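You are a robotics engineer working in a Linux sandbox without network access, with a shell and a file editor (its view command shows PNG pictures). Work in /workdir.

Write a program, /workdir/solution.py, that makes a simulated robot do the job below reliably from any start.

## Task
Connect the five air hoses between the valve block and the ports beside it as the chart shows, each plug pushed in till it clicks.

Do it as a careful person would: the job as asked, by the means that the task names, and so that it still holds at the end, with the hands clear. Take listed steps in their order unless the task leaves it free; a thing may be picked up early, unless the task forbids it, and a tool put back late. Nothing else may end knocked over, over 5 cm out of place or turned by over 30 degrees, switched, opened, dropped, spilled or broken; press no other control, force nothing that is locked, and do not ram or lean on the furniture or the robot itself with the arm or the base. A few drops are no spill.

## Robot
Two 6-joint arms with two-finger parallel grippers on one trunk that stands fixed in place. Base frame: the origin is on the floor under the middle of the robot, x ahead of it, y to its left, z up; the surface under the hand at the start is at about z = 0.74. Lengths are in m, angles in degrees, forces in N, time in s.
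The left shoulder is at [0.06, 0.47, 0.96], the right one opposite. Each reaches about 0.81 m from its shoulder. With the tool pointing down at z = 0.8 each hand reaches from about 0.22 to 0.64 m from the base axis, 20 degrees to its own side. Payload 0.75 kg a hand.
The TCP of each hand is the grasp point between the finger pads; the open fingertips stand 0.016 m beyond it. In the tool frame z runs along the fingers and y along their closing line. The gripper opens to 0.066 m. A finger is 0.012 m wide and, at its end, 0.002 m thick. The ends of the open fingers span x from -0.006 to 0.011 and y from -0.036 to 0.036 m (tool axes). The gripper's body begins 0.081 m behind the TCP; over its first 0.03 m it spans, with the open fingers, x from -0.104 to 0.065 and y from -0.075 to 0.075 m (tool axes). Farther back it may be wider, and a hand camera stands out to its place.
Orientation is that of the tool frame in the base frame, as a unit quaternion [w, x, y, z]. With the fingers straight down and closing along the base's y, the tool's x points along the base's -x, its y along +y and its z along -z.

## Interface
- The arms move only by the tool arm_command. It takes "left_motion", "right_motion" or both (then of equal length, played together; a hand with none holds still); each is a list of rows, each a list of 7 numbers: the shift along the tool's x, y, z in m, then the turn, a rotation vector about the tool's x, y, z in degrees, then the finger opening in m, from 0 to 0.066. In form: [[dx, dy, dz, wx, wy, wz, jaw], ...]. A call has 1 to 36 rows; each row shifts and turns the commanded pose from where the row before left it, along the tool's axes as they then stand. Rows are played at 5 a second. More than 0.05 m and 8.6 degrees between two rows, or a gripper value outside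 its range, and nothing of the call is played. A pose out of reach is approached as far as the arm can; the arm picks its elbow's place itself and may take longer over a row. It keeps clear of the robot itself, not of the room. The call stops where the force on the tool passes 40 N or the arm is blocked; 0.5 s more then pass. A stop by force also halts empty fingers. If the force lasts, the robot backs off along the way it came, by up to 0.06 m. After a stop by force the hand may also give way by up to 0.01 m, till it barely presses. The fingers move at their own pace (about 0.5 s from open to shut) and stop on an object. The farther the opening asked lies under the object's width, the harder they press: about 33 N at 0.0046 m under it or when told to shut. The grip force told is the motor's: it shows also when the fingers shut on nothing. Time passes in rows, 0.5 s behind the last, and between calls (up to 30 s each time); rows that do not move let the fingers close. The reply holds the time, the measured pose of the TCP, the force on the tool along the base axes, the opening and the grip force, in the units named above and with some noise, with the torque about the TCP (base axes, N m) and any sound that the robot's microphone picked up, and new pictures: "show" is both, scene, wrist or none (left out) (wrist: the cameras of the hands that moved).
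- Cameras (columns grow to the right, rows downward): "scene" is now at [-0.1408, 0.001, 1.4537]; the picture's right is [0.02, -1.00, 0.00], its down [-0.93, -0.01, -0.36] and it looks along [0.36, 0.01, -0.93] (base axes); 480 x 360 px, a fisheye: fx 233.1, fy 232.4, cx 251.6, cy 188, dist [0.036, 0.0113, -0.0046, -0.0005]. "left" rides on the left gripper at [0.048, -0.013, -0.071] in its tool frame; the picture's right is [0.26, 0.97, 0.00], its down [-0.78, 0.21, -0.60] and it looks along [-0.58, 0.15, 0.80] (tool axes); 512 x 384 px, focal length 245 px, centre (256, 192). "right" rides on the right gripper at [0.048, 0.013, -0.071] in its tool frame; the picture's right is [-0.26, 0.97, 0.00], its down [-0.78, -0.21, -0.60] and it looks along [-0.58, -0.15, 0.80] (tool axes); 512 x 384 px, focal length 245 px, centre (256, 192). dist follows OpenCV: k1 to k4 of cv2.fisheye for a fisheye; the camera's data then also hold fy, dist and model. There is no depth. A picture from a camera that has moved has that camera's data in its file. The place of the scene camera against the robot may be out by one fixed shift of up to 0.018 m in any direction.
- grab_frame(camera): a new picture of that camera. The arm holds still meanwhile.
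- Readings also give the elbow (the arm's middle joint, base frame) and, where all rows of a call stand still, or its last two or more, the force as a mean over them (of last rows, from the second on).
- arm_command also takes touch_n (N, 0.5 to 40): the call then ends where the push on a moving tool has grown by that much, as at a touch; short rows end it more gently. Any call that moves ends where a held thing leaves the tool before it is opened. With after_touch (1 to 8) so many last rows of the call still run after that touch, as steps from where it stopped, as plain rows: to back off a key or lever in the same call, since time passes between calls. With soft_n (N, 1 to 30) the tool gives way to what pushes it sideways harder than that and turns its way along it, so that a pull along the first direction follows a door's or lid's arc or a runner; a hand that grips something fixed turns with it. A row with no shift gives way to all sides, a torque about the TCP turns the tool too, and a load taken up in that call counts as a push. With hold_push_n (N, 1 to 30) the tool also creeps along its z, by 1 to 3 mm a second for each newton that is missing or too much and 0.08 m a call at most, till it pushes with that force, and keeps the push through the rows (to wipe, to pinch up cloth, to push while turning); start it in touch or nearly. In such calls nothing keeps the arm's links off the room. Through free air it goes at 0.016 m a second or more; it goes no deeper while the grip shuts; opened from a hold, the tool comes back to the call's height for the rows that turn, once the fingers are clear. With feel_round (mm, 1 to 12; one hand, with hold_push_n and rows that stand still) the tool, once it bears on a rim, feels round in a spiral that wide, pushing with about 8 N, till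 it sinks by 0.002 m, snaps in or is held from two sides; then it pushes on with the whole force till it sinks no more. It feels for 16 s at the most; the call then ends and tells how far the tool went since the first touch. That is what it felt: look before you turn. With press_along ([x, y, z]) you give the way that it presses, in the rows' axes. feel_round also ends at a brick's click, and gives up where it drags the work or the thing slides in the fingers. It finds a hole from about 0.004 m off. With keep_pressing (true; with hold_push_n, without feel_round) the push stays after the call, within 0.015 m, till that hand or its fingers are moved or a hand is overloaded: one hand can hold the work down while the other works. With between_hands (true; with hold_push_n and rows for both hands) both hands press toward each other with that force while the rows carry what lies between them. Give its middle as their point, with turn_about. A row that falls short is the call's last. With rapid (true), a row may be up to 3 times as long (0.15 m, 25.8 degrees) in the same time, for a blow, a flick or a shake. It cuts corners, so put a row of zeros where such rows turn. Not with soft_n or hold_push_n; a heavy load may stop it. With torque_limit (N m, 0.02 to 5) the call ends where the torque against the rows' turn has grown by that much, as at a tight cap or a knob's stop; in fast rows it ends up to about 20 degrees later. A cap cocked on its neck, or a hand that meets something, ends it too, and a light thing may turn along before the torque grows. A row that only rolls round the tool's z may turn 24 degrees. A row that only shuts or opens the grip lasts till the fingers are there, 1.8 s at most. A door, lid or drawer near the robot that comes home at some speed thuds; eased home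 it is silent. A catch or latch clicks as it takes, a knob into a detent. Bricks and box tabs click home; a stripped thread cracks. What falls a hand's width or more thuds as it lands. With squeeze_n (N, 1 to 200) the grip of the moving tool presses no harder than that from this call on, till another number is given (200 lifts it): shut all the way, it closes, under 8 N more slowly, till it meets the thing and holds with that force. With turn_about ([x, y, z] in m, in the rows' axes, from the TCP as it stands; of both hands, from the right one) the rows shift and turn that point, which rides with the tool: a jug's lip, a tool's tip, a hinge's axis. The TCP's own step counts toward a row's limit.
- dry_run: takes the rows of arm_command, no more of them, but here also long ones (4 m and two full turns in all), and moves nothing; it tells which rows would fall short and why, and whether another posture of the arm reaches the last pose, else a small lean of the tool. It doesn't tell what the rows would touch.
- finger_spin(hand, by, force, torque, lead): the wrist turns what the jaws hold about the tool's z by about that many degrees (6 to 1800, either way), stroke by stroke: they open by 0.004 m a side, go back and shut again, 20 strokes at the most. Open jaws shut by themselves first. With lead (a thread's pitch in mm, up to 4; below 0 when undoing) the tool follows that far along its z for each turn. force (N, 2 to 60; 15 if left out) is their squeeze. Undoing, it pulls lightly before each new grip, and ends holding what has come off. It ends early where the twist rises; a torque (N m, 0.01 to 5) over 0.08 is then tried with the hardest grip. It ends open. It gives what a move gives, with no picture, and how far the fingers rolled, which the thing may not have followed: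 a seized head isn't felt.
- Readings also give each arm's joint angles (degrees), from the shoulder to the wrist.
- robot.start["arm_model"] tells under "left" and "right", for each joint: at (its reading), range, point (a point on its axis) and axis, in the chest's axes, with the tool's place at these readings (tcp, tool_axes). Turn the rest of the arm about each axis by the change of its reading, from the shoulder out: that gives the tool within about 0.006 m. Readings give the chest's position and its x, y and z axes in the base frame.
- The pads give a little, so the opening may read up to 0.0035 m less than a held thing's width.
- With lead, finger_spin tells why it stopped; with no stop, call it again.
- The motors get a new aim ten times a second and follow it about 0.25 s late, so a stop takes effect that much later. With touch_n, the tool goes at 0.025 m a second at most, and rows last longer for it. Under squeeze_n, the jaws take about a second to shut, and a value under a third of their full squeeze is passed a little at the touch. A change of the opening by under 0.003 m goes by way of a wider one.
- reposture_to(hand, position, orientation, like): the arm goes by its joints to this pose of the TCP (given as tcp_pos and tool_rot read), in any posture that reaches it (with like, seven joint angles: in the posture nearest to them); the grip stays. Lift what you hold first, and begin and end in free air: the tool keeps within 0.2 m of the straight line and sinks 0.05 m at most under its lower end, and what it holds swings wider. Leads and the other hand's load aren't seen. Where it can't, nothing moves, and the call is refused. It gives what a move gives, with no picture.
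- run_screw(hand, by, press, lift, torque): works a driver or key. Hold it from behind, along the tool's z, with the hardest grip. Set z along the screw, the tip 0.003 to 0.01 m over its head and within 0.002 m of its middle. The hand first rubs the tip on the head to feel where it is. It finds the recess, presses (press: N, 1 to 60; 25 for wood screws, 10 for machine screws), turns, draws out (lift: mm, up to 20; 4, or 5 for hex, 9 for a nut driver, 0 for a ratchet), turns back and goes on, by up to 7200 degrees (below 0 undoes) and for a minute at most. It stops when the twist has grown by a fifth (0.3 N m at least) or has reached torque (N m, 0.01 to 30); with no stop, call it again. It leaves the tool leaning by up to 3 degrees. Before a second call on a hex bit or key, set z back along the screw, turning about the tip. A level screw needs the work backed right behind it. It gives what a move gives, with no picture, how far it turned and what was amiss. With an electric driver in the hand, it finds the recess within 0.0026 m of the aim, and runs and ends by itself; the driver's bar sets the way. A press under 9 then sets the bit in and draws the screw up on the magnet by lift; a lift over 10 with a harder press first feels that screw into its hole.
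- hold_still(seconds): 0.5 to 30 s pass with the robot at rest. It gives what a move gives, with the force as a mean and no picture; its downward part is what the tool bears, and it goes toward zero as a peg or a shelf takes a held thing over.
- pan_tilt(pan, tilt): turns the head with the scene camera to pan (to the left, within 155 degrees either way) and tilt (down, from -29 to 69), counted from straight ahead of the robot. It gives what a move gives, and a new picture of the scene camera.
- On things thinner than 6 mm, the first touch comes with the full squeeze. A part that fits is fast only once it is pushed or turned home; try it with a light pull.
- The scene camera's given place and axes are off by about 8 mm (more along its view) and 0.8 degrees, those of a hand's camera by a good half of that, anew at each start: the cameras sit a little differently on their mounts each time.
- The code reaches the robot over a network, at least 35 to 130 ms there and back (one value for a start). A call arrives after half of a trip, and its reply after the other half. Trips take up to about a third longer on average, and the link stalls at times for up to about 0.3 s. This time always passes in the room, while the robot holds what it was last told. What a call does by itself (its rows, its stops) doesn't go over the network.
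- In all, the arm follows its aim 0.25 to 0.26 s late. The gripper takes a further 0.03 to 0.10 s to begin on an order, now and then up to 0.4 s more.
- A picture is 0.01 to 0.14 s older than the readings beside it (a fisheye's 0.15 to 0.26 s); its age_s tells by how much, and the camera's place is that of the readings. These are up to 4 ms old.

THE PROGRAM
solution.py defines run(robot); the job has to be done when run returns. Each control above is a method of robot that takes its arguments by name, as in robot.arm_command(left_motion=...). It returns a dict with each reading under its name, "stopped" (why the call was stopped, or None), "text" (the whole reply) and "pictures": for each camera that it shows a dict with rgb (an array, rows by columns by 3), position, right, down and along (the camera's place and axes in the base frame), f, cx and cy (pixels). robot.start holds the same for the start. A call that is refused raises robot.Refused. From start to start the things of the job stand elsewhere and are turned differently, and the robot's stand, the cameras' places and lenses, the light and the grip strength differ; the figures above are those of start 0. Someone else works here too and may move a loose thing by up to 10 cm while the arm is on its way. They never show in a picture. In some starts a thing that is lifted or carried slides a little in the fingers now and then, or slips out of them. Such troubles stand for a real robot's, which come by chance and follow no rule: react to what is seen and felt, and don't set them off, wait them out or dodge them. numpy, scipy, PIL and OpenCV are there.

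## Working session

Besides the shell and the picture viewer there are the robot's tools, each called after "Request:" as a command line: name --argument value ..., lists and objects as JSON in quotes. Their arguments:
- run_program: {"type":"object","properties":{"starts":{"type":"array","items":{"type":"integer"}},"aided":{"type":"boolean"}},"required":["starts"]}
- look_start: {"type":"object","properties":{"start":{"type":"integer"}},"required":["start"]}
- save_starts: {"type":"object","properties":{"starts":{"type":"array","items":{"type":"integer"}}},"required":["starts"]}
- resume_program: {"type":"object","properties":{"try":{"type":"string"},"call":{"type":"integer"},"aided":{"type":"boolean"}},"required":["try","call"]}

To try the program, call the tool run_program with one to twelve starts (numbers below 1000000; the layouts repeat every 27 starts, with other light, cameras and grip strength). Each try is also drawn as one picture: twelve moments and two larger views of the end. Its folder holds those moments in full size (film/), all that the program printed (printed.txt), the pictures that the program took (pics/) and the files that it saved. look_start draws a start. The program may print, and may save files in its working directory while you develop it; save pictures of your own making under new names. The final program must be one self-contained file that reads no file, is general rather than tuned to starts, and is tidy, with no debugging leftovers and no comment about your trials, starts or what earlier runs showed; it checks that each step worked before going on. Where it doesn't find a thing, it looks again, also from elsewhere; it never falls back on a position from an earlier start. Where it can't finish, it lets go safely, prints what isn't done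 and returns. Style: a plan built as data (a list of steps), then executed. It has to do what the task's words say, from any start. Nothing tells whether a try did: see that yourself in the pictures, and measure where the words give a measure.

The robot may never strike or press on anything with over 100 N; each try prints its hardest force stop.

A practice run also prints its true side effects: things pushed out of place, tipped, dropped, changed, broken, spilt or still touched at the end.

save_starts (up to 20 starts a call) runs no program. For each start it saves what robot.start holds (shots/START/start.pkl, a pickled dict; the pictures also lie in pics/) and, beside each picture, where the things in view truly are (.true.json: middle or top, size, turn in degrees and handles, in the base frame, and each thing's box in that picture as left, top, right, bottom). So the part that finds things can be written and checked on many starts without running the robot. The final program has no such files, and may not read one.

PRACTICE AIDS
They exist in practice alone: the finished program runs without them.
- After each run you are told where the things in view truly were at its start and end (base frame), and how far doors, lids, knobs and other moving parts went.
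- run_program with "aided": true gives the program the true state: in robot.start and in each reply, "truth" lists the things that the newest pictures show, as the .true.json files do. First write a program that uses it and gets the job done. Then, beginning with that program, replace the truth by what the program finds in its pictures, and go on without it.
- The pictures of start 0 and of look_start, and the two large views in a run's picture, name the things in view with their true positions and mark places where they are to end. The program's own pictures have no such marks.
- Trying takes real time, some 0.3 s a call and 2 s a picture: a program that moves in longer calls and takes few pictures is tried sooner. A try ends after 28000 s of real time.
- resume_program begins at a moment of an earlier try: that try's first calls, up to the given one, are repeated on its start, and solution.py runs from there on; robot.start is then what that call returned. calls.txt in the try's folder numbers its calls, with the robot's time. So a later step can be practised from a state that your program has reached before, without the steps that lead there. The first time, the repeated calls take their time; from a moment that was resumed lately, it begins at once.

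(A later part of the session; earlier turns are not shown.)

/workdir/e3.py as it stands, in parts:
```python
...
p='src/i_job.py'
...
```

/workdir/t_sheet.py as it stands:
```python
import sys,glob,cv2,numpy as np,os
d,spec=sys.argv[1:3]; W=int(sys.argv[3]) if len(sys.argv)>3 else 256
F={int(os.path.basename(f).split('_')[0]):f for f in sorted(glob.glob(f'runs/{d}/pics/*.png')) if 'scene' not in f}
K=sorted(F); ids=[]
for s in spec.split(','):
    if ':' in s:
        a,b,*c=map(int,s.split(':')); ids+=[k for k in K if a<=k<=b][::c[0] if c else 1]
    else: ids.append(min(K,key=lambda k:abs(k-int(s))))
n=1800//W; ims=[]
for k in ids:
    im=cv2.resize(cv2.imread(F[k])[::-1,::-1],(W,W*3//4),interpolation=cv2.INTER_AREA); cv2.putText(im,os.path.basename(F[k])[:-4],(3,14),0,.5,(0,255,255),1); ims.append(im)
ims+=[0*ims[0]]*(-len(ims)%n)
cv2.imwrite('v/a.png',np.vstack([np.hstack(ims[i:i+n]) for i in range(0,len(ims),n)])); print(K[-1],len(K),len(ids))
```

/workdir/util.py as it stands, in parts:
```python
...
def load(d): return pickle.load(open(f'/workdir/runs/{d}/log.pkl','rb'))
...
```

Request:
run_program --starts '[221,222,224,299,326,227,228,229,230,231,232,233]' --aided false

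```text
start 221: the program ran to its end; ended at 1069 s after 491 calls; force stops 0; side effects: none; picture: runs/038_start221/film.png
truly, at the start (base frame, m): blue air hose middle [0.467, -0.029, 0.744]; blue hose plug middle [0.476, 0.201, 0.748], turned 170.0 degrees; blue hose plug middle [0.441, -0.254, 0.748], turned 158.0 degrees; white air hose middle [0.422, -0.184, 0.743]; white hose plug middle [0.498, 0.035, 0.748], turned 162.0 degrees; white hose plug middle [0.359, -0.408, 0.748], turned 163.0 degrees; red air hose middle [0.389, 0.017, 0.743]; red hose plug middle [0.394, 0.25, 0.748], turned 179.0 degrees; red hose plug middle [0.383, -0.216, 0.748], turned 179.0 degrees; green air hose middle [0.356, -0.079, 0.743]; green hose plug middle [0.34, 0.153, 0.748], turned -176.0 degrees; green hose plug middle [0.371, -0.312, 0.748], turned -176.0 degrees; yellow air hose middle [0.278, 0.019, 0.743]; yellow hose plug middle [0.279, 0.252, 0.748], turned 180.0 degrees; yellow hose plug middle [0.278, -0.214, 0.748], turned 180.0 degrees; air line chart middle [0.713, -0.051, 0.923], turned -100.0 degrees
truly, at the end (base frame, m): blue air hose middle [0.393, 0.08, 0.759]; blue hose plug middle [0.499, 0.195, 0.785], turned 90.0 degrees; blue hose plug middle [0.499, -0.025, 0.785], turned -90.0 degrees; white air hose middle [0.395, -0.11, 0.763]; white hose plug middle [0.499, 0.02, 0.785], turned 90.0 degrees; white hose plug middle [0.499, -0.245, 0.785], turned -90.0 degrees; red air hose middle [0.391, -0.006, 0.759]; red hose plug middle [0.499, 0.105, 0.785], turned 90.0 degrees; red hose plug middle [0.499, -0.07, 0.785], turned -90.0 degrees; green air hose middle [0.381, -0.235, 0.76]; green hose plug middle [0.499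, -0.31, 0.785], turned -90.0 degrees; yellow air hose middle [0.393, -0.245, 0.766]; yellow hose plug middle [0.499, -0.115, 0.785], turned 90.0 degrees; yellow hose plug middle [0.499, -0.375, 0.785], turned -90.0 degrees; red-banded pack middle [0.307, -0.624, 0.765], turned 0.0 degrees; blue-banded pack middle [0.392, -0.624, 0.765], turned 0.0 degrees
white hose: joins 1 and SUCK
blue hose: joins 2 and FOLD
red hose: joins 3 and BACK
yellow hose: joins 4 and EJECT
green hose: joins 5 and BLOW

start 222: the program ran to its end; ended at 1094 s after 494 calls; force stops 0; side effects: none; picture: runs/038_start222/film.png
truly, at the start (base frame, m): blue air hose middle [0.429, 0.07, 0.743]; blue hose plug middle [0.417, 0.303, 0.748], turned -177.0 degrees; blue hose plug middle [0.442, -0.162, 0.748], turned -175.0 degrees; white air hose middle [0.432, -0.067, 0.744]; white hose plug middle [0.489, 0.157, 0.748], turned 168.0 degrees; white hose plug middle [0.328, -0.27, 0.748], turned 135.0 degrees; red air hose middle [0.359, -0.129, 0.743]; red hose plug middle [0.365, 0.104, 0.748], turned -179.0 degrees; red hose plug middle [0.351, -0.362, 0.748], turned 179.0 degrees; green air hose middle [0.359, -0.154, 0.744]; green hose plug middle [0.318, 0.069, 0.748], turned 174.0 degrees; green hose plug middle [0.411, -0.377, 0.748], turned -178.0 degrees; yellow air hose middle [0.3, 0.077, 0.743]; yellow hose plug middle [0.305, 0.31, 0.748], turned 179.0 degrees; yellow hose plug middle [0.295, -0.156, 0.748], turned 179.0 degrees
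truly, at the end (base frame, m): blue air hose middle [0.395, 0.118, 0.759]; blue hose plug middle [0.499, 0.245, 0.785], turned 90.0 degrees; blue hose plug middle [0.499, 0.025, 0.785], turned -90.0 degrees; white air hose middle [0.409, -0.084, 0.758]; white hose plug middle [0.499, 0.07, 0.785], turned 89.0 degrees; red air hose middle [0.396, 0.035, 0.758]; red hose plug middle [0.499, 0.155, 0.785], turned 90.0 degrees; red hose plug middle [0.499, -0.02, 0.785], turned -90.0 degrees; green air hose middle [0.383, -0.174, 0.759]; green hose plug middle [0.499, -0.11, 0.785], turned 90.0 degrees; yellow air hose middle [0.393, -0.196, 0.764]; yellow hose plug middle [0.499, -0.065, 0.785], turned 90.0 degrees; yellow hose plug middle [0.499, -0.325, 0.785], turned -90.0 degrees; red-banded pack middle [0.307, -0.574, 0.765], turned 0.0 degrees; blue-banded pack middle [0.392, -0.574, 0.765], turned 0.0 degrees; yellow-banded pack middle [0.477, -0.574, 0.765], turned 0.0 degrees
white hose: joins 1 and SUCK
blue hose: joins 2 and FOLD
red hose: joins 3 and BACK
yellow hose: joins 4 and EJECT
green hose: joins 5 and BLOW

start 224: the program ran to its end; ended at 1139 s after 507 calls; force stops 0; side effects: none; picture: runs/038_start224/film.png
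truly, at the start (base frame, m): blue air hose middle [0.456, 0.081, 0.743]; blue hose plug middle [0.461, 0.314, 0.748], turned 179.0 degrees; blue hose plug middle [0.45, -0.152, 0.748], turned 179.0 degrees; white air hose middle [0.468, -0.077, 0.743]; white hose plug middle [0.474, 0.156, 0.748], turned 178.0 degrees; white hose plug middle [0.462, -0.31, 0.748], turned 178.0 degrees; red air hose middle [0.398, 0.091, 0.743]; red hose plug middle [0.423, 0.323, 0.748], turned 174.0 degrees; red hose plug middle [0.372, -0.141, 0.748], turned 174.0 degrees; green air hose middle [0.419, -0.069, 0.743]; green hose plug middle [0.418, 0.164, 0.748], turned -180.0 degrees; green hose plug middle [0.421, -0.302, 0.748], turned -180.0 degrees; yellow air hose middle [0.303, -0.08, 0.743]; yellow hose plug middle [0.296, 0.153, 0.748], turned -178.0 degrees; yellow hose plug middle [0.31, -0.313, 0.748], turned -178.0 degrees; air line chart middle [0.713, -0.078, 0.923], turned -103.0 degrees
truly, at the end (base frame, m): blue air hose middle [0.389, 0.123, 0.763]; blue hose plug middle [0.499, 0.025, 0.785], turned -90.0 degrees; white air hose middle [0.396, -0.061, 0.76]; white hose plug middle [0.499, 0.07, 0.785], turned 90.0 degrees; red air hose middle [0.382, 0.057, 0.762]; red hose plug middle [0.499, 0.155, 0.785], turned 89.0 degrees; red hose plug middle [0.499, -0.02, 0.785], turned -90.0 degrees; green air hose middle [0.385, -0.208, 0.761]; yellow air hose middle [0.393, -0.196, 0.765]; yellow hose plug middle [0.499, -0.065, 0.785], turned 90.0 degrees; yellow hose plug middle [0.499, -0.325, 0.785], turned -90.0 degrees; red-banded pack middle [0.307, -0.574, 0.765], turned 0.0 degrees; blue-banded pack middle [0.392, -0.574, 0.765], turned 0.0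 degrees; yellow-banded pack middle [0.477, -0.574, 0.765], turned 0.0 degrees; green-banded pack middle [0.562, -0.574, 0.765], turned 0.0 degrees; five-cup stack middle [0.52, 0.63, 0.773], turned -115.0 degrees
  trouble: the left arm was stopped in row 7 (left hand): the held thing left the tool; the commanded pose is now the measured one
white hose: joins 1 and SUCK
blue hose: joins 2 and FOLD
red hose: joins 3 and BACK
yellow hose: joins 4 and EJECT
green hose: joins 5 and BLOW

start 299: the program ran to its end; ended at 1110 s after 504 calls; force stops 0; side effects: none; picture: runs/038_start299/film.png
truly, at the start (base frame, m): blue air hose middle [0.536, -0.12, 0.743]; blue hose plug middle [0.552, 0.112, 0.748], turned 176.0 degrees; blue hose plug middle [0.519, -0.352, 0.748], turned 176.0 degrees; white air hose middle [0.481, -0.129, 0.743]; white hose plug middle [0.476, 0.104, 0.748], turned -179.0 degrees; white hose plug middle [0.485, -0.362, 0.748], turned -179.0 degrees; red air hose middle [0.413, -0.045, 0.743]; red hose plug middle [0.417, 0.188, 0.748], turned 179.0 degrees; red hose plug middle [0.409, -0.278, 0.748], turned 179.0 degrees; green air hose middle [0.358, -0.244, 0.743]; green hose plug middle [0.387, -0.013, 0.748], turned 173.0 degrees; green hose plug middle [0.329, -0.475, 0.748], turned 173.0 degrees; yellow air hose middle [0.332, -0.125, 0.743]; yellow hose plug middle [0.336, 0.108, 0.748], turned 179.0 degrees; yellow hose plug middle [0.328, -0.358, 0.748], turned 179.0 degrees
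truly, at the end (base frame, m): blue air hose middle [0.437, 0.035, 0.762]; blue hose plug middle [0.549, 0.145, 0.785], turned 90.0 degrees; blue hose plug middle [0.549, -0.075, 0.785], turned -90.0 degrees; white air hose middle [0.446, -0.162, 0.76]; white hose plug middle [0.549, -0.03, 0.785], turned 90.0 degrees; white hose plug middle [0.549, -0.295, 0.785], turned -90.0 degrees; red air hose middle [0.436, -0.055, 0.767]; red hose plug middle [0.549, 0.055, 0.785], turned -84.0 degrees; green air hose middle [0.432, -0.29, 0.76]; green hose plug middle [0.549, -0.36, 0.785], turned -90.0 degrees; yellow air hose middle [0.443, -0.295, 0.765]; yellow hose plug middle [0.549, -0.425, 0.785], turned -90.0 degrees; red-banded pack middle [0.357, -0.674, 0.765], turned 0.0 degrees; five-cup stack middle [0.57, 0.53, 0.773], turned -115.0 degrees; blue-banded pack middle [0.442, -0.674, 0.765], turned 0.0 degrees; yellow-banded pack middle [0.527, -0.674, 0.765], turned 0.0 degrees
  trouble: the yellow plug is no longer where it was seen
white hose: joins 1 and SUCK
blue hose: joins 2 and FOLD
red hose: joins 3 and BACK
yellow hose: joins 4 and EJECT
green hose: joins 5 and BLOW

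start 326: the program ran to its end; ended at 1152 s after 510 calls; force stops 0; side effects: none; picture: runs/038_start326/film.png
truly, at the start (base frame, m): blue air hose middle [0.536, -0.12, 0.743]; blue hose plug middle [0.552, 0.112, 0.748], turned 176.0 degrees; blue hose plug middle [0.519, -0.353, 0.748], turned 176.0 degrees; white air hose middle [0.48, -0.129, 0.743]; white hose plug middle [0.476, 0.104, 0.748], turned -179.0 degrees; white hose plug middle [0.485, -0.362, 0.748], turned -179.0 degrees; red air hose middle [0.413, -0.046, 0.743]; red hose plug middle [0.417, 0.187, 0.748], turned 179.0 degrees; red hose plug middle [0.409, -0.279, 0.748], turned 179.0 degrees; green air hose middle [0.358, -0.244, 0.743]; green hose plug middle [0.387, -0.013, 0.748], turned 173.0 degrees; green hose plug middle [0.329, -0.475, 0.748], turned 173.0 degrees; yellow air hose middle [0.332, -0.125, 0.743]; yellow hose plug middle [0.336, 0.108, 0.748], turned 179.0 degrees; yellow hose plug middle [0.328, -0.358, 0.748], turned 179.0 degrees
truly, at the end (base frame, m): blue air hose middle [0.437, 0.035, 0.761]; blue hose plug middle [0.549, 0.145, 0.785], turned 90.0 degrees; blue hose plug middle [0.549, -0.075, 0.785], turned -90.0 degrees; white air hose middle [0.446, -0.163, 0.759]; white hose plug middle [0.549, -0.03, 0.784], turned 90.0 degrees; white hose plug middle [0.549, -0.295, 0.785], turned -90.0 degrees; red air hose middle [0.435, -0.049, 0.761]; red hose plug middle [0.549, 0.055, 0.785], turned 90.0 degrees; green air hose middle [0.431, -0.292, 0.76]; green hose plug middle [0.549, -0.36, 0.785], turned -90.0 degrees; yellow air hose middle [0.443, -0.295, 0.765]; yellow hose plug middle [0.549, -0.425, 0.785],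 turned -90.0 degrees; red-banded pack middle [0.357, -0.674, 0.765], turned 0.0 degrees; five-cup stack middle [0.57, 0.53, 0.773], turned -115.0 degrees; blue-banded pack middle [0.442, -0.674, 0.765], turned 0.0 degrees; yellow-banded pack middle [0.527, -0.674, 0.765], turned 0.0 degrees
  trouble: the fingers do not hold the thing
white hose: joins 1 and SUCK
blue hose: joins 2 and FOLD
red hose: joins 3 and BACK
yellow hose: joins 4 and EJECT
green hose: joins 5 and BLOW

start 227: the program ran to its end; ended at 1861 s after 770 calls; force stops 1, the hardest at 46 N; side effects: order pack was pushed out of place; picture: runs/038_start227/film.png
truly, at the start (base frame, m): blue air hose middle [0.456, 0.044, 0.743]; blue hose plug middle [0.469, 0.276, 0.748], turned 176.0 degrees; blue hose plug middle [0.44, -0.188, 0.748], turned 171.0 degrees; white air hose middle [0.45, -0.181, 0.744]; white hose plug middle [0.411, 0.047, 0.748], turned -178.0 degrees; red air hose middle [0.434, -0.062, 0.745]; red hose plug middle [0.498, 0.157, 0.748], turned 180.0 degrees; red hose plug middle [0.34, -0.275, 0.748], turned 158.0 degrees; green air hose middle [0.374, -0.211, 0.743]; green hose plug middle [0.338, 0.019, 0.748], turned -173.0 degrees; green hose plug middle [0.41, -0.441, 0.748], turned -172.0 degrees; yellow air hose middle [0.374, -0.079, 0.743]; yellow hose plug middle [0.338, 0.15, 0.748], turned -168.0 degrees; yellow hose plug middle [0.431, -0.304, 0.748], turned -165.0 degrees
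truly, at the end (base frame, m): blue air hose middle [0.39, 0.076, 0.759]; blue hose plug middle [0.499, 0.195, 0.785], turned 90.0 degrees; blue hose plug middle [0.499, -0.025, 0.785], turned -90.0 degrees; white air hose middle [0.411, -0.122, 0.76]; white hose plug middle [0.499, 0.02, 0.785], turned 90.0 degrees; red air hose middle [0.391, -0.013, 0.763]; red hose plug middle [0.499, 0.105, 0.785], turned 91.0 degrees; red hose plug middle [0.499, -0.07, 0.785], turned -90.0 degrees; green air hose middle [0.386, -0.238, 0.76]; green hose plug middle [0.499, -0.31, 0.785], turned -90.0 degrees; yellow air hose middle [0.394, -0.245, 0.764]; yellow hose plug middle [0.499, -0.115, 0.785], turned 90.0 degrees; yellow hose plug middle [0.499, -0.375, 0.785], turned -90.0 degrees; red-banded pack middle [0.242, -0.625, 0.766], turned -3.0 degrees; blue-banded pack middle [0.392, -0.624, 0.765], turned 0.0 degrees; five-cup stack middle [0.52, 0.58, 0.773], turned -115.0 degrees
  trouble: the right arm was stopped in row 2 (right hand): the held thing left the tool; the commanded pose is now the measured one
  trouble: the white plug is no longer where it was seen
  trouble: the white plug is no longer where it was seen
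  trouble: the white plug is no longer where it was seen
  trouble: a connected hose lies between the fingers
  trouble: the right arm was stopped in row 20 (right hand): the force on the tool passed its limit at 46 N (the readings are from after the stop); the commanded pose is now the measured one
white hose: joins 1 and SUCK
blue hose: joins 2 and FOLD
red hose: joins 3 and BACK
yellow hose: joins 4 and EJECT
green hose: joins 5 and BLOW

start 228: the program ran to its end; ended at 1291 s after 544 calls; force stops 0; side effects: none; picture: runs/038_start228/film.png
truly, at the start (base frame, m): blue air hose middle [0.468, -0.008, 0.744]; blue hose plug middle [0.512, 0.22, 0.748], turned 170.0 degrees; blue hose plug middle [0.4, -0.23, 0.748], turned 158.0 degrees; white air hose middle [0.454, -0.204, 0.744]; white hose plug middle [0.486, 0.027, 0.748], turned 171.0 degrees; white hose plug middle [0.426, -0.435, 0.748], turned 175.0 degrees; red air hose middle [0.469, -0.126, 0.743]; red hose plug middle [0.471, 0.106, 0.748], turned 176.0 degrees; red hose plug middle [0.49, -0.357, 0.748], turned -172.0 degrees; green air hose middle [0.316, -0.2, 0.743]; green hose plug middle [0.337, 0.032, 0.748], turned 175.0 degrees; green hose plug middle [0.296, -0.432, 0.748], turned 175.0 degrees; yellow air hose middle [0.294, -0.052, 0.743]; yellow hose plug middle [0.307, 0.18, 0.748], turned 177.0 degrees; yellow hose plug middle [0.281, -0.285, 0.748], turned 177.0 degrees
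truly, at the end (base frame, m): blue air hose middle [0.389, 0.026, 0.761]; blue hose plug middle [0.499, 0.145, 0.785], turned 90.0 degrees; blue hose plug middle [0.499, -0.075, 0.785], turned -90.0 degrees; white air hose middle [0.395, -0.16, 0.762]; white hose plug middle [0.499, -0.03, 0.785], turned 89.0 degrees; white hose plug middle [0.499, -0.295, 0.785], turned -90.0 degrees; red air hose middle [0.383, -0.034, 0.76]; red hose plug middle [0.499, 0.055, 0.785], turned 89.0 degrees; green air hose middle [0.383, -0.278, 0.759]; green hose plug middle [0.499, -0.36, 0.785], turned -90.0 degrees; yellow air hose middle [0.393, -0.295, 0.764]; yellow hose plug middle [0.499, -0.425, 0.785], turned -90.0 degrees; red-banded pack middle [0.307, -0.674, 0.765], turned 0.0 degrees; blue-banded pack middle [0.392, -0.674, 0.765], turned 0.0 degrees; stiff clear sleeve middle [0.64, 0.495, 0.819], turned -90.0 degrees; yellow-banded pack middle [0.477, -0.674, 0.765], turned 0.0 degrees
  trouble: the white plug is no longer where it was seen
  trouble: the white plug is no longer where it was seen
  trouble: the white plug is no longer where it was seen
  trouble: another hose lies between the fingers
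white hose: joins 1 and SUCK
blue hose: joins 2 and FOLD
red hose: joins 3 and BACK
yellow hose: joins 4 and EJECT
green hose: joins 5 and BLOW

start 229: the program ran to its end; ended at 1192 s after 564 calls; force stops 0; side effects: none; picture: runs/038_start229/film.png
truly, at the start (base frame, m): blue air hose middle [0.489, -0.082, 0.743]; blue hose plug middle [0.485, 0.151, 0.748], turned -178.0 degrees; blue hose plug middle [0.493, -0.315, 0.748], turned -179.0 degrees; white air hose middle [0.409, 0.027, 0.743]; white hose plug middle [0.417, 0.258, 0.748], turned -180.0 degrees; white hose plug middle [0.359, -0.197, 0.748], turned 157.0 degrees; red air hose middle [0.369, 0.006, 0.743]; red hose plug middle [0.359, 0.239, 0.748], turned -178.0 degrees; red hose plug middle [0.377, -0.227, 0.748], turned -177.0 degrees; green air hose middle [0.427, -0.177, 0.743]; green hose plug middle [0.466, 0.052, 0.748], turned 175.0 degrees; green hose plug middle [0.372, -0.404, 0.748], turned 166.0 degrees; yellow air hose middle [0.284, 0.028, 0.743]; yellow hose plug middle [0.278, 0.261, 0.748], turned -179.0 degrees; yellow hose plug middle [0.289, -0.205, 0.748], turned -179.0 degrees; air line chart middle [0.741, -0.144, 0.923], turned -71.0 degrees
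truly, at the end (base frame, m): blue air hose middle [0.43, 0.142, 0.772]; blue hose plug middle [0.499, 0.025, 0.785], turned -89.0 degrees; white air hose middle [0.4, -0.071, 0.765]; white hose plug middle [0.499, 0.07, 0.785], turned 90.0 degrees; red air hose middle [0.401, 0.031, 0.758]; red hose plug middle [0.499, 0.155, 0.785], turned 90.0 degrees; red hose plug middle [0.499, -0.02, 0.785], turned -90.0 degrees; green air hose middle [0.415, -0.159, 0.759]; green hose plug middle [0.499, -0.11, 0.785], turned 87.0 degrees; yellow air hose middle [0.394, -0.194, 0.761]; yellow hose plug middle [0.499, -0.065, 0.785], turned 90.0 degrees; yellow hose plug middle [0.499, -0.325, 0.785], turned -90.0 degrees; red-banded pack middle [0.307, -0.574, 0.765], turned 0.0 degrees; blue-banded pack middle [0.392, -0.575, 0.765], turned 0.0 degrees; yellow-banded pack middle [0.477, -0.574, 0.765], turned 0.0 degrees; green-banded pack middle [0.562, -0.574, 0.765], turned 0.0 degrees
  trouble: the left arm was stopped in row 5 (left hand): the held thing left the tool; the commanded pose is now the measured one
white hose: joins 1 and SUCK
blue hose: joins 2 and FOLD
red hose: joins 3 and BACK
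yellow hose: joins 4 and EJECT
green hose: joins 5 and BLOW

start 230: the program ran to its end; ended at 1133 s after 501 calls; force stops 0; side effects: none; picture: runs/038_start230/film.png
truly, at the start (base frame, m): blue air hose middle [0.476, 0.071, 0.743]; blue hose plug middle [0.48, 0.304, 0.748], turned 179.0 degrees; blue hose plug middle [0.471, -0.162, 0.748], turned 179.0 degrees; white air hose middle [0.377, -0.048, 0.743]; white hose plug middle [0.392, 0.184, 0.748], turned 177.0 degrees; white hose plug middle [0.363, -0.281, 0.748], turned 176.0 degrees; red air hose middle [0.438, -0.068, 0.743]; red hose plug middle [0.465, 0.164, 0.748], turned 172.0 degrees; red hose plug middle [0.408, -0.298, 0.748], turned 172.0 degrees; green air hose middle [0.314, -0.065, 0.743]; green hose plug middle [0.34, 0.166, 0.748], turned 174.0 degrees; green hose plug middle [0.288, -0.297, 0.748], turned 174.0 degrees; yellow air hose middle [0.311, 0.088, 0.743]; yellow hose plug middle [0.345, 0.318, 0.748], turned 172.0 degrees; yellow hose plug middle [0.277, -0.143, 0.748], turned 172.0 degrees
truly, at the end (base frame, m): blue air hose middle [0.388, 0.183, 0.76]; blue hose plug middle [0.499, 0.075, 0.785], turned -90.0 degrees; white air hose middle [0.396, -0.012, 0.759]; white hose plug middle [0.499, 0.12, 0.785], turned 90.0 degrees; red air hose middle [0.382, 0.115, 0.761]; red hose plug middle [0.499, 0.205, 0.785], turned 90.0 degrees; red hose plug middle [0.499, 0.03, 0.785], turned -90.0 degrees; green air hose middle [0.388, -0.121, 0.761]; green hose plug middle [0.499, -0.06, 0.785], turned 91.0 degrees; yellow air hose middle [0.393, -0.142, 0.762]; yellow hose plug middle [0.499, -0.015, 0.785], turned 89.0 degrees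; yellow hose plug middle [0.499, -0.275, 0.785], turned -90.0 degrees; red-banded pack middle [0.307, -0.524, 0.765], turned 0.0 degrees; blue-banded pack middle [0.392, -0.524, 0.765], turned 0.0 degrees; yellow-banded pack middle [0.477, -0.524, 0.765], turned 0.0 degrees; green-banded pack middle [0.562, -0.524, 0.765], turned 0.0 degrees
white hose: joins 1 and SUCK
blue hose: joins 2 and FOLD
red hose: joins 3 and BACK
yellow hose: joins 4 and EJECT
green hose: joins 5 and BLOW

start 231: the program ran to its end; ended at 1003 s after 456 calls; force stops 0; side effects: none; picture: runs/038_start231/film.png
truly, at the start (base frame, m): blue air hose middle [0.454, 0.042, 0.743]; blue hose plug middle [0.445, 0.268, 0.748], turned 166.0 degrees; blue hose plug middle [0.473, -0.185, 0.748], turned 173.0 degrees; white air hose middle [0.443, -0.049, 0.744]; white hose plug middle [0.481, 0.18, 0.748], turned 168.0 degrees; white hose plug middle [0.422, -0.281, 0.748], turned 172.0 degrees; red air hose middle [0.368, 0.066, 0.743]; red hose plug middle [0.386, 0.299, 0.748], turned 175.0 degrees; red hose plug middle [0.349, -0.166, 0.748], turned 175.0 degrees; green air hose middle [0.382, -0.044, 0.743]; green hose plug middle [0.389, 0.189, 0.748], turned 178.0 degrees; green hose plug middle [0.375, -0.277, 0.748], turned 178.0 degrees; yellow air hose middle [0.321, 0.098, 0.743]; yellow hose plug middle [0.346, 0.329, 0.748], turned 174.0 degrees; yellow hose plug middle [0.296, -0.134, 0.748], turned 174.0 degrees
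truly, at the end (base frame, m): blue air hose middle [0.387, 0.132, 0.761]; blue hose plug middle [0.499, 0.025, 0.785], turned -90.0 degrees; white air hose middle [0.395, -0.064, 0.761]; white hose plug middle [0.499, 0.07, 0.785], turned 90.0 degrees; red air hose middle [0.383, 0.062, 0.76]; red hose plug middle [0.499, 0.155, 0.785], turned 90.0 degrees; red hose plug middle [0.499, -0.02, 0.785], turned -90.0 degrees; green air hose middle [0.387, -0.211, 0.765]; green hose plug middle [0.499, -0.11, 0.785], turned -86.0 degrees; yellow air hose middle [0.393, -0.198, 0.76]; yellow hose plug middle [0.499, -0.065, 0.785], turned 90.0 degrees; yellow hose plug middle [0.499, -0.325, 0.785], turned -90.0 degrees; red-banded pack middle [0.307, -0.574, 0.765], turned 0.0 degrees; blue-banded pack middle [0.392, -0.574, 0.765], turned 0.0 degrees; yellow-banded pack middle [0.477, -0.574, 0.765], turned 0.0 degrees; five-cup stack middle [0.52, 0.63, 0.773], turned -115.0 degrees
  trouble: the white plug is no longer where it was seen
white hose: joins 1 and SUCK
blue hose: joins 2 and FOLD
red hose: joins 3 and BACK
yellow hose: joins 4 and EJECT
green hose: joins 5 and BLOW

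start 232: the program ran to its end; ended at 1121 s after 519 calls; force stops 0; side effects: none; picture: runs/038_start232/film.png
truly, at the start (base frame, m): blue air hose middle [0.477, 0.029, 0.745]; blue hose plug middle [0.491, 0.261, 0.748], turned 176.0 degrees; blue hose plug middle [0.474, -0.205, 0.748], turned 179.0 degrees; white air hose middle [0.434, -0.061, 0.743]; white hose plug middle [0.462, 0.163, 0.748], turned 156.0 degrees; white hose plug middle [0.453, -0.291, 0.748], turned 179.0 degrees; red air hose middle [0.359, 0.085, 0.743]; red hose plug middle [0.34, 0.318, 0.748], turned -175.0 degrees; red hose plug middle [0.378, -0.147, 0.748], turned -175.0 degrees; green air hose middle [0.343, -0.033, 0.743]; green hose plug middle [0.319, 0.199, 0.748], turned -174.0 degrees; green hose plug middle [0.368, -0.264, 0.748], turned -174.0 degrees; yellow air hose middle [0.282, 0.076, 0.743]; yellow hose plug middle [0.299, 0.308, 0.748], turned 176.0 degrees; yellow hose plug middle [0.264, -0.157, 0.748], turned 176.0 degrees
truly, at the end (base frame, m): blue air hose middle [0.387, 0.187, 0.765]; blue hose plug middle [0.499, 0.075, 0.785], turned -90.0 degrees; white air hose middle [0.395, -0.011, 0.759]; white hose plug middle [0.499, 0.12, 0.785], turned 90.0 degrees; red air hose middle [0.383, 0.104, 0.762]; red hose plug middle [0.499, 0.205, 0.785], turned 90.0 degrees; red hose plug middle [0.499, 0.03, 0.785], turned -90.0 degrees; green air hose middle [0.381, -0.136, 0.76]; green hose plug middle [0.499, -0.06, 0.785], turned 90.0 degrees; yellow air hose middle [0.393, -0.145, 0.765]; yellow hose plug middle [0.499, -0.015, 0.785], turned 89.0 degrees; red-banded pack middle [0.307, -0.524, 0.765], turned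 0.0 degrees; blue-banded pack middle [0.392, -0.524, 0.765], turned 0.0 degrees; yellow-banded pack middle [0.477, -0.524, 0.765], turned 0.0 degrees; green-banded pack middle [0.562, -0.524, 0.765], turned 0.0 degrees; five-cup stack middle [0.52, 0.68, 0.773], turned -115.0 degrees
  trouble: the fingers do not hold the thing
white hose: joins 1 and SUCK
blue hose: joins 2 and FOLD
red hose: joins 3 and BACK
yellow hose: joins 4 and EJECT
green hose: joins 5 and BLOW

start 233: the program ran to its end; ended at 1316 s after 563 calls; force stops 0; side effects: none; picture: runs/038_start233/film.png
truly, at the start (base frame, m): blue air hose middle [0.492, 0.17, 0.743]; blue hose plug middle [0.504, 0.402, 0.748], turned 176.0 degrees; blue hose plug middle [0.491, -0.063, 0.748], turned -178.0 degrees; white air hose middle [0.475, -0.044, 0.744]; white hose plug middle [0.501, 0.188, 0.748], turned 174.0 degrees; white hose plug middle [0.453, -0.276, 0.748], turned 175.0 degrees; red air hose middle [0.433, 0.059, 0.743]; red hose plug middle [0.465, 0.286, 0.748], turned -179.0 degrees; red hose plug middle [0.335, -0.147, 0.748], turned 146.0 degrees; green air hose middle [0.362, 0.1, 0.743]; green hose plug middle [0.384, 0.331, 0.748], turned 176.0 degrees; green hose plug middle [0.31, -0.125, 0.748], turned 159.0 degrees; yellow air hose middle [0.274, 0.183, 0.743]; yellow hose plug middle [0.265, 0.416, 0.748], turned -178.0 degrees; yellow hose plug middle [0.283, -0.05, 0.748], turned -178.0 degrees; red-banded pack middle [0.307, -0.474, 0.765], turned 0.0 degrees
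truly, at the end (base frame, m): blue air hose middle [0.39, 0.231, 0.759]; blue hose plug middle [0.499, 0.125, 0.785], turned -90.0 degrees; white air hose middle [0.395, 0.038, 0.759]; white hose plug middle [0.499, 0.17, 0.785], turned 90.0 degrees; white hose plug middle [0.499, -0.095, 0.785], turned -90.0 degrees; red air hose middle [0.389, 0.149, 0.761]; red hose plug middle [0.499, 0.08, 0.785], turned -90.0 degrees; green air hose middle [0.44, -0.089, 0.777]; green hose plug middle [0.499, -0.01, 0.785], turned -91.0 degrees; yellow air hose middle [0.394, -0.095, 0.761]; yellow hose plug middle [0.499, 0.035, 0.785], turned 90.0 degrees; red-banded pack middle [0.307, -0.474, 0.765], turned 0.0 degrees; blue-banded pack middle [0.392, -0.474, 0.765], turned 0.0 degrees; yellow-banded pack middle [0.477, -0.474, 0.765], turned 0.0 degrees; green-banded pack middle [0.562, -0.474, 0.765], turned 0.0 degrees; order carton left bottom flap middle [0.335, -0.71, 0.749], turned to 0.0 degrees (shut 90.0, open 0.0)
truly, parts that move: order carton left bottom flap turns from 90 (shut) to 0 (open) degrees: 0 at the start, 0 to 0 on the way, 0 at the end
  trouble: the left arm was stopped in row 5 (left hand): the held thing left the tool; the commanded pose is now the measured one
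  trouble: the blue plug is no longer where it was seen
white hose: joins 1 and SUCK
blue hose: joins 2 and FOLD
red hose: joins 3 and BACK
yellow hose: joins 4 and EJECT
green hose: joins 5 and BLOW
```

```bash
cd /workdir && cat src/g_room.py; python - <<'E'
import json,glob,os
F=sorted(glob.glob('runs/038_start227/pics/*_right.json'),key=lambda f:int(os.path.basename(f).split('_')[0]))
print(json.load(open(F[5])).keys())
for f in F:
    j=json.load(open(f)); p=j.get('position')
    if p and p[1]<-0.40: print(os.path.basename(f),p,j.get('along'))
E
```

```text
# ---------------------------------------------------------------- room for the gripper

# Boxes (low corner, high corner) in the frame of the row of ports: the blocks, and what stands on them.
FIXTURE = [([0, y - half, -PORT_HEIGHT], [0.05, y + half, FACE_HIGH])
           for y, half in ((0.22, 0.065), (0, 0.115), (-0.175, 0.02), (-0.24, 0.02), (-0.305, 0.02))]
FIXTURE += [([0.01, -0.105, FACE_HIGH], [0.05, 0.105, 0.088]), ([0.008, -0.32, FACE_HIGH], [0.04, -0.16, 0.095]),
            ([0.012, 0.285, -0.012], [0.04, 0.325, 0.014])]
# The front (x) and the top (z) of the trunk's beam, with the berth that the robot gives it.
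TRUNK = (0.185, 0.87)
# Where a plug's middle is held, in the tool frame.
SEAT = np.array([0.003, 0.0, 0.008])
# Sections through a finger: z, least x, most x, thickness.
FINGER_SECTIONS = np.array([[0.0156, -0.0026, 0.0078, 0.002], [-0.002, -0.009, 0.011, 0.010],
                            [-0.02, -0.016, 0.0142, 0.018], [-0.032, -0.02, 0.019, 0.023],
                            [-0.043, -0.022, 0.0235, 0.027], [-0.06, -0.026, 0.0235, 0.03]])
GRIPPER_BODY = np.r_[lattice((0.035, 0.0175), (0.075, 0.025), (0.015, 0.015)) + [0, 0, -0.096],
                     lattice((0.084, 0.021), (0.025, 0.025), (0.015, 0.015)) + [-0.02, 0, -0.096]]


def finger_hull(opening):
    """Points on the edges and backs of both fingers; the first four are the corners of their tips."""
    return np.array([[x, side * (opening / 2 + y), z] for z, low, high, thick in FINGER_SECTIONS
                     for x, y in ((low, thick), (high, thick), ((low + high) / 2, thick), (low, 0))
                     for side in (1, -1)])


def seated_box(port):
    return port_place(port) - [0.04, PLUG_RADIUS, PLUG_RADIUS], port_place(port) + [0, PLUG_RADIUS, PLUG_RADIUS]


def clearance(tool, opening, boxes):
    """The least gap between the gripper and the boxes; the body is given a wider berth than the fingers."""
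    low, high = np.array(boxes, float).transpose(1, 0, 2)
    gaps = []
    for points, berth in ((finger_hull(opening), 0), (GRIPPER_BODY, 0.003)):
        points = tool(points)[:, None]
        out = np.maximum(low - points, points - high)
        gaps.append((np.linalg.norm(np.maximum(out, 0), axis=2) + np.minimum(out.max(2), 0)).min() - berth)
    return min(gaps)


def trunk_gap(tool):
    """By how much the gripper stays before or over the trunk."""
    return (tool(np.r_[GRIPPER_BODY, finger_hull(0.03)])[:, ::2] - TRUNK).max(1).min()


def bulge(port, plug):
    """How far from the faces a hose swings out between its port and its other plug (in the ports' frame)."""
    t, start = np.linspace(0, 1, 17)[:, None], port_place(port) + X * (TAIL[0, 0] - BODY[-1, 0])
    chord = start + (plug(X * TAIL[0, 0]) - start) * t ** 2 * (3 - 2 * t)
    curves = chord - np.linspace(0, 1.5, 16)[:, None, None] * t * (1 - t) * ((1 - t) * X + t * plug.R[:, 0])
    return np.interp(HOSE_LENGTH, np.linalg.norm(np.diff(curves, axis=1), axis=2).sum(1), -curves[..., 0].min(1))


def level(plug):
    """The plug's pose without its roll."""
    nose = plug.R[:, 0]
    side = unit(np.cross(Z, nose))
    return Pose(plug.p, np.c_[nose, side, np.cross(nose, side)])


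class Grasp:
    """One way for a hand to take hold of a plug, or a piece of hose, that lies on the table."""

    def __init__(self, hand, thing, radius, table, flip, pitch, lean, play):
        self.hand, self.radius, self.flip, self.pitch, self.lean = hand, radius, flip, pitch, lean
        self.play, self.jaw = play, 2 * radius + play
        thing = level(thing)
        R = thing.R @ attitude(flip, pitch, lean)
        self.up = thing.R @ attitude(flip, 0, lean) @ -Z
        self.held = Pose(SEAT, attitude(flip, pitch).T)
        tool, floor = Pose(thing.p - R @ SEAT, R), min(thing.p[2] - PLUG_RADIUS, table + 0.001) - 0.0005
        lifts = (max(0, floor - tool(finger_hull(opening))[:, 2].min()) for opening in (self.jaw, 2 * radius))
        self.open, self.shut = (tool.shifted(self.up * lift / self.up[2]) for lift in lifts)
        self.above = self.open.shifted(self.up * 0.045)
dict_keys(['position', 'right', 'down', 'along', 'f', 'cx', 'cy', 'age_s'])
066_right.json [0.3268, -0.4573, 0.9742] [0.6026, -0.0614, -0.7956]
116_right.json [0.4152, -0.4149, 0.8548] [0.4983, 0.5501, -0.6702]
124_right.json [0.408, -0.4094, 0.8359] [0.4964, 0.5502, -0.6714]
395_right.json [0.3278, -0.4563, 0.9755] [0.6075, -0.0626, -0.7919]
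404_right.json [0.2072, -0.4555, 0.9834] [0.6071, -0.0561, -0.7927]
422_right.json [0.3294, -0.4571, 0.9757] [0.6071, -0.0596, -0.7924]
430_right.json [0.2076, -0.4566, 0.9846] [0.6112, -0.0583, -0.7893]
449_right.json [0.3279, -0.457, 0.9751] [0.6084, -0.0615, -0.7912]
457_right.json [0.208, -0.4553, 0.9851] [0.6089, -0.0593, -0.791]
717_right.json [0.3091, -0.4578, 0.851] [0.2246, -0.8226, -0.5224]
725_right.json [0.3121, -0.4681, 0.8429] [0.1642, -0.7199, -0.6744]
758_right.json [0.3461, -0.4008, 0.8477] [-0.3622, -0.7574, -0.5433]
764_right.json [0.3515, -0.4014, 0.8328] [-0.3953, -0.7387, -0.5459]
```

View /workdir/runs/038_start227/film.png

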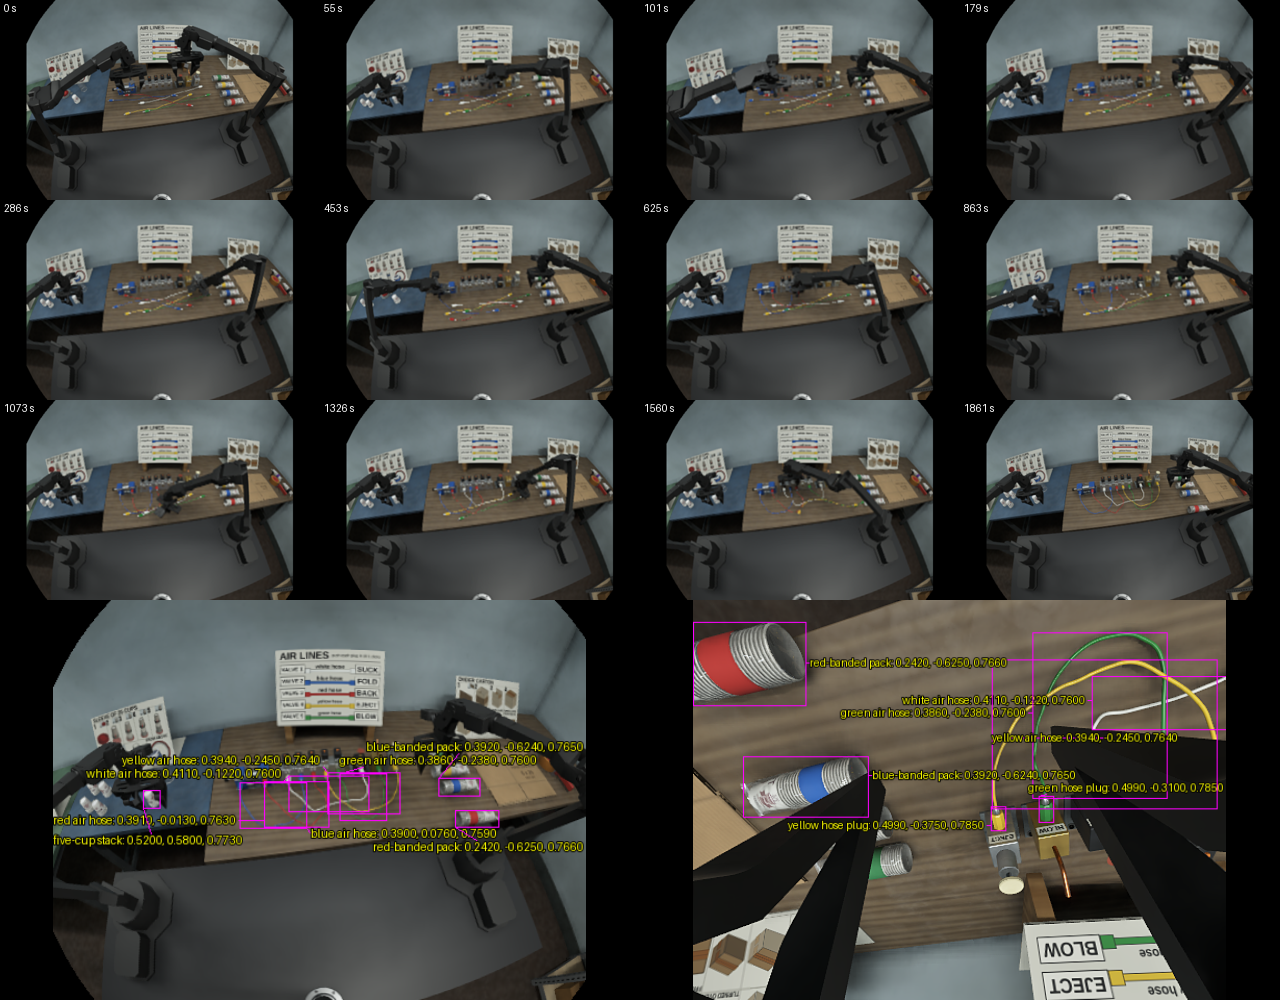

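```bash
cd /workdir && python t_sheet.py 038_start227 705:768 360
```

```text
833 268 24
```

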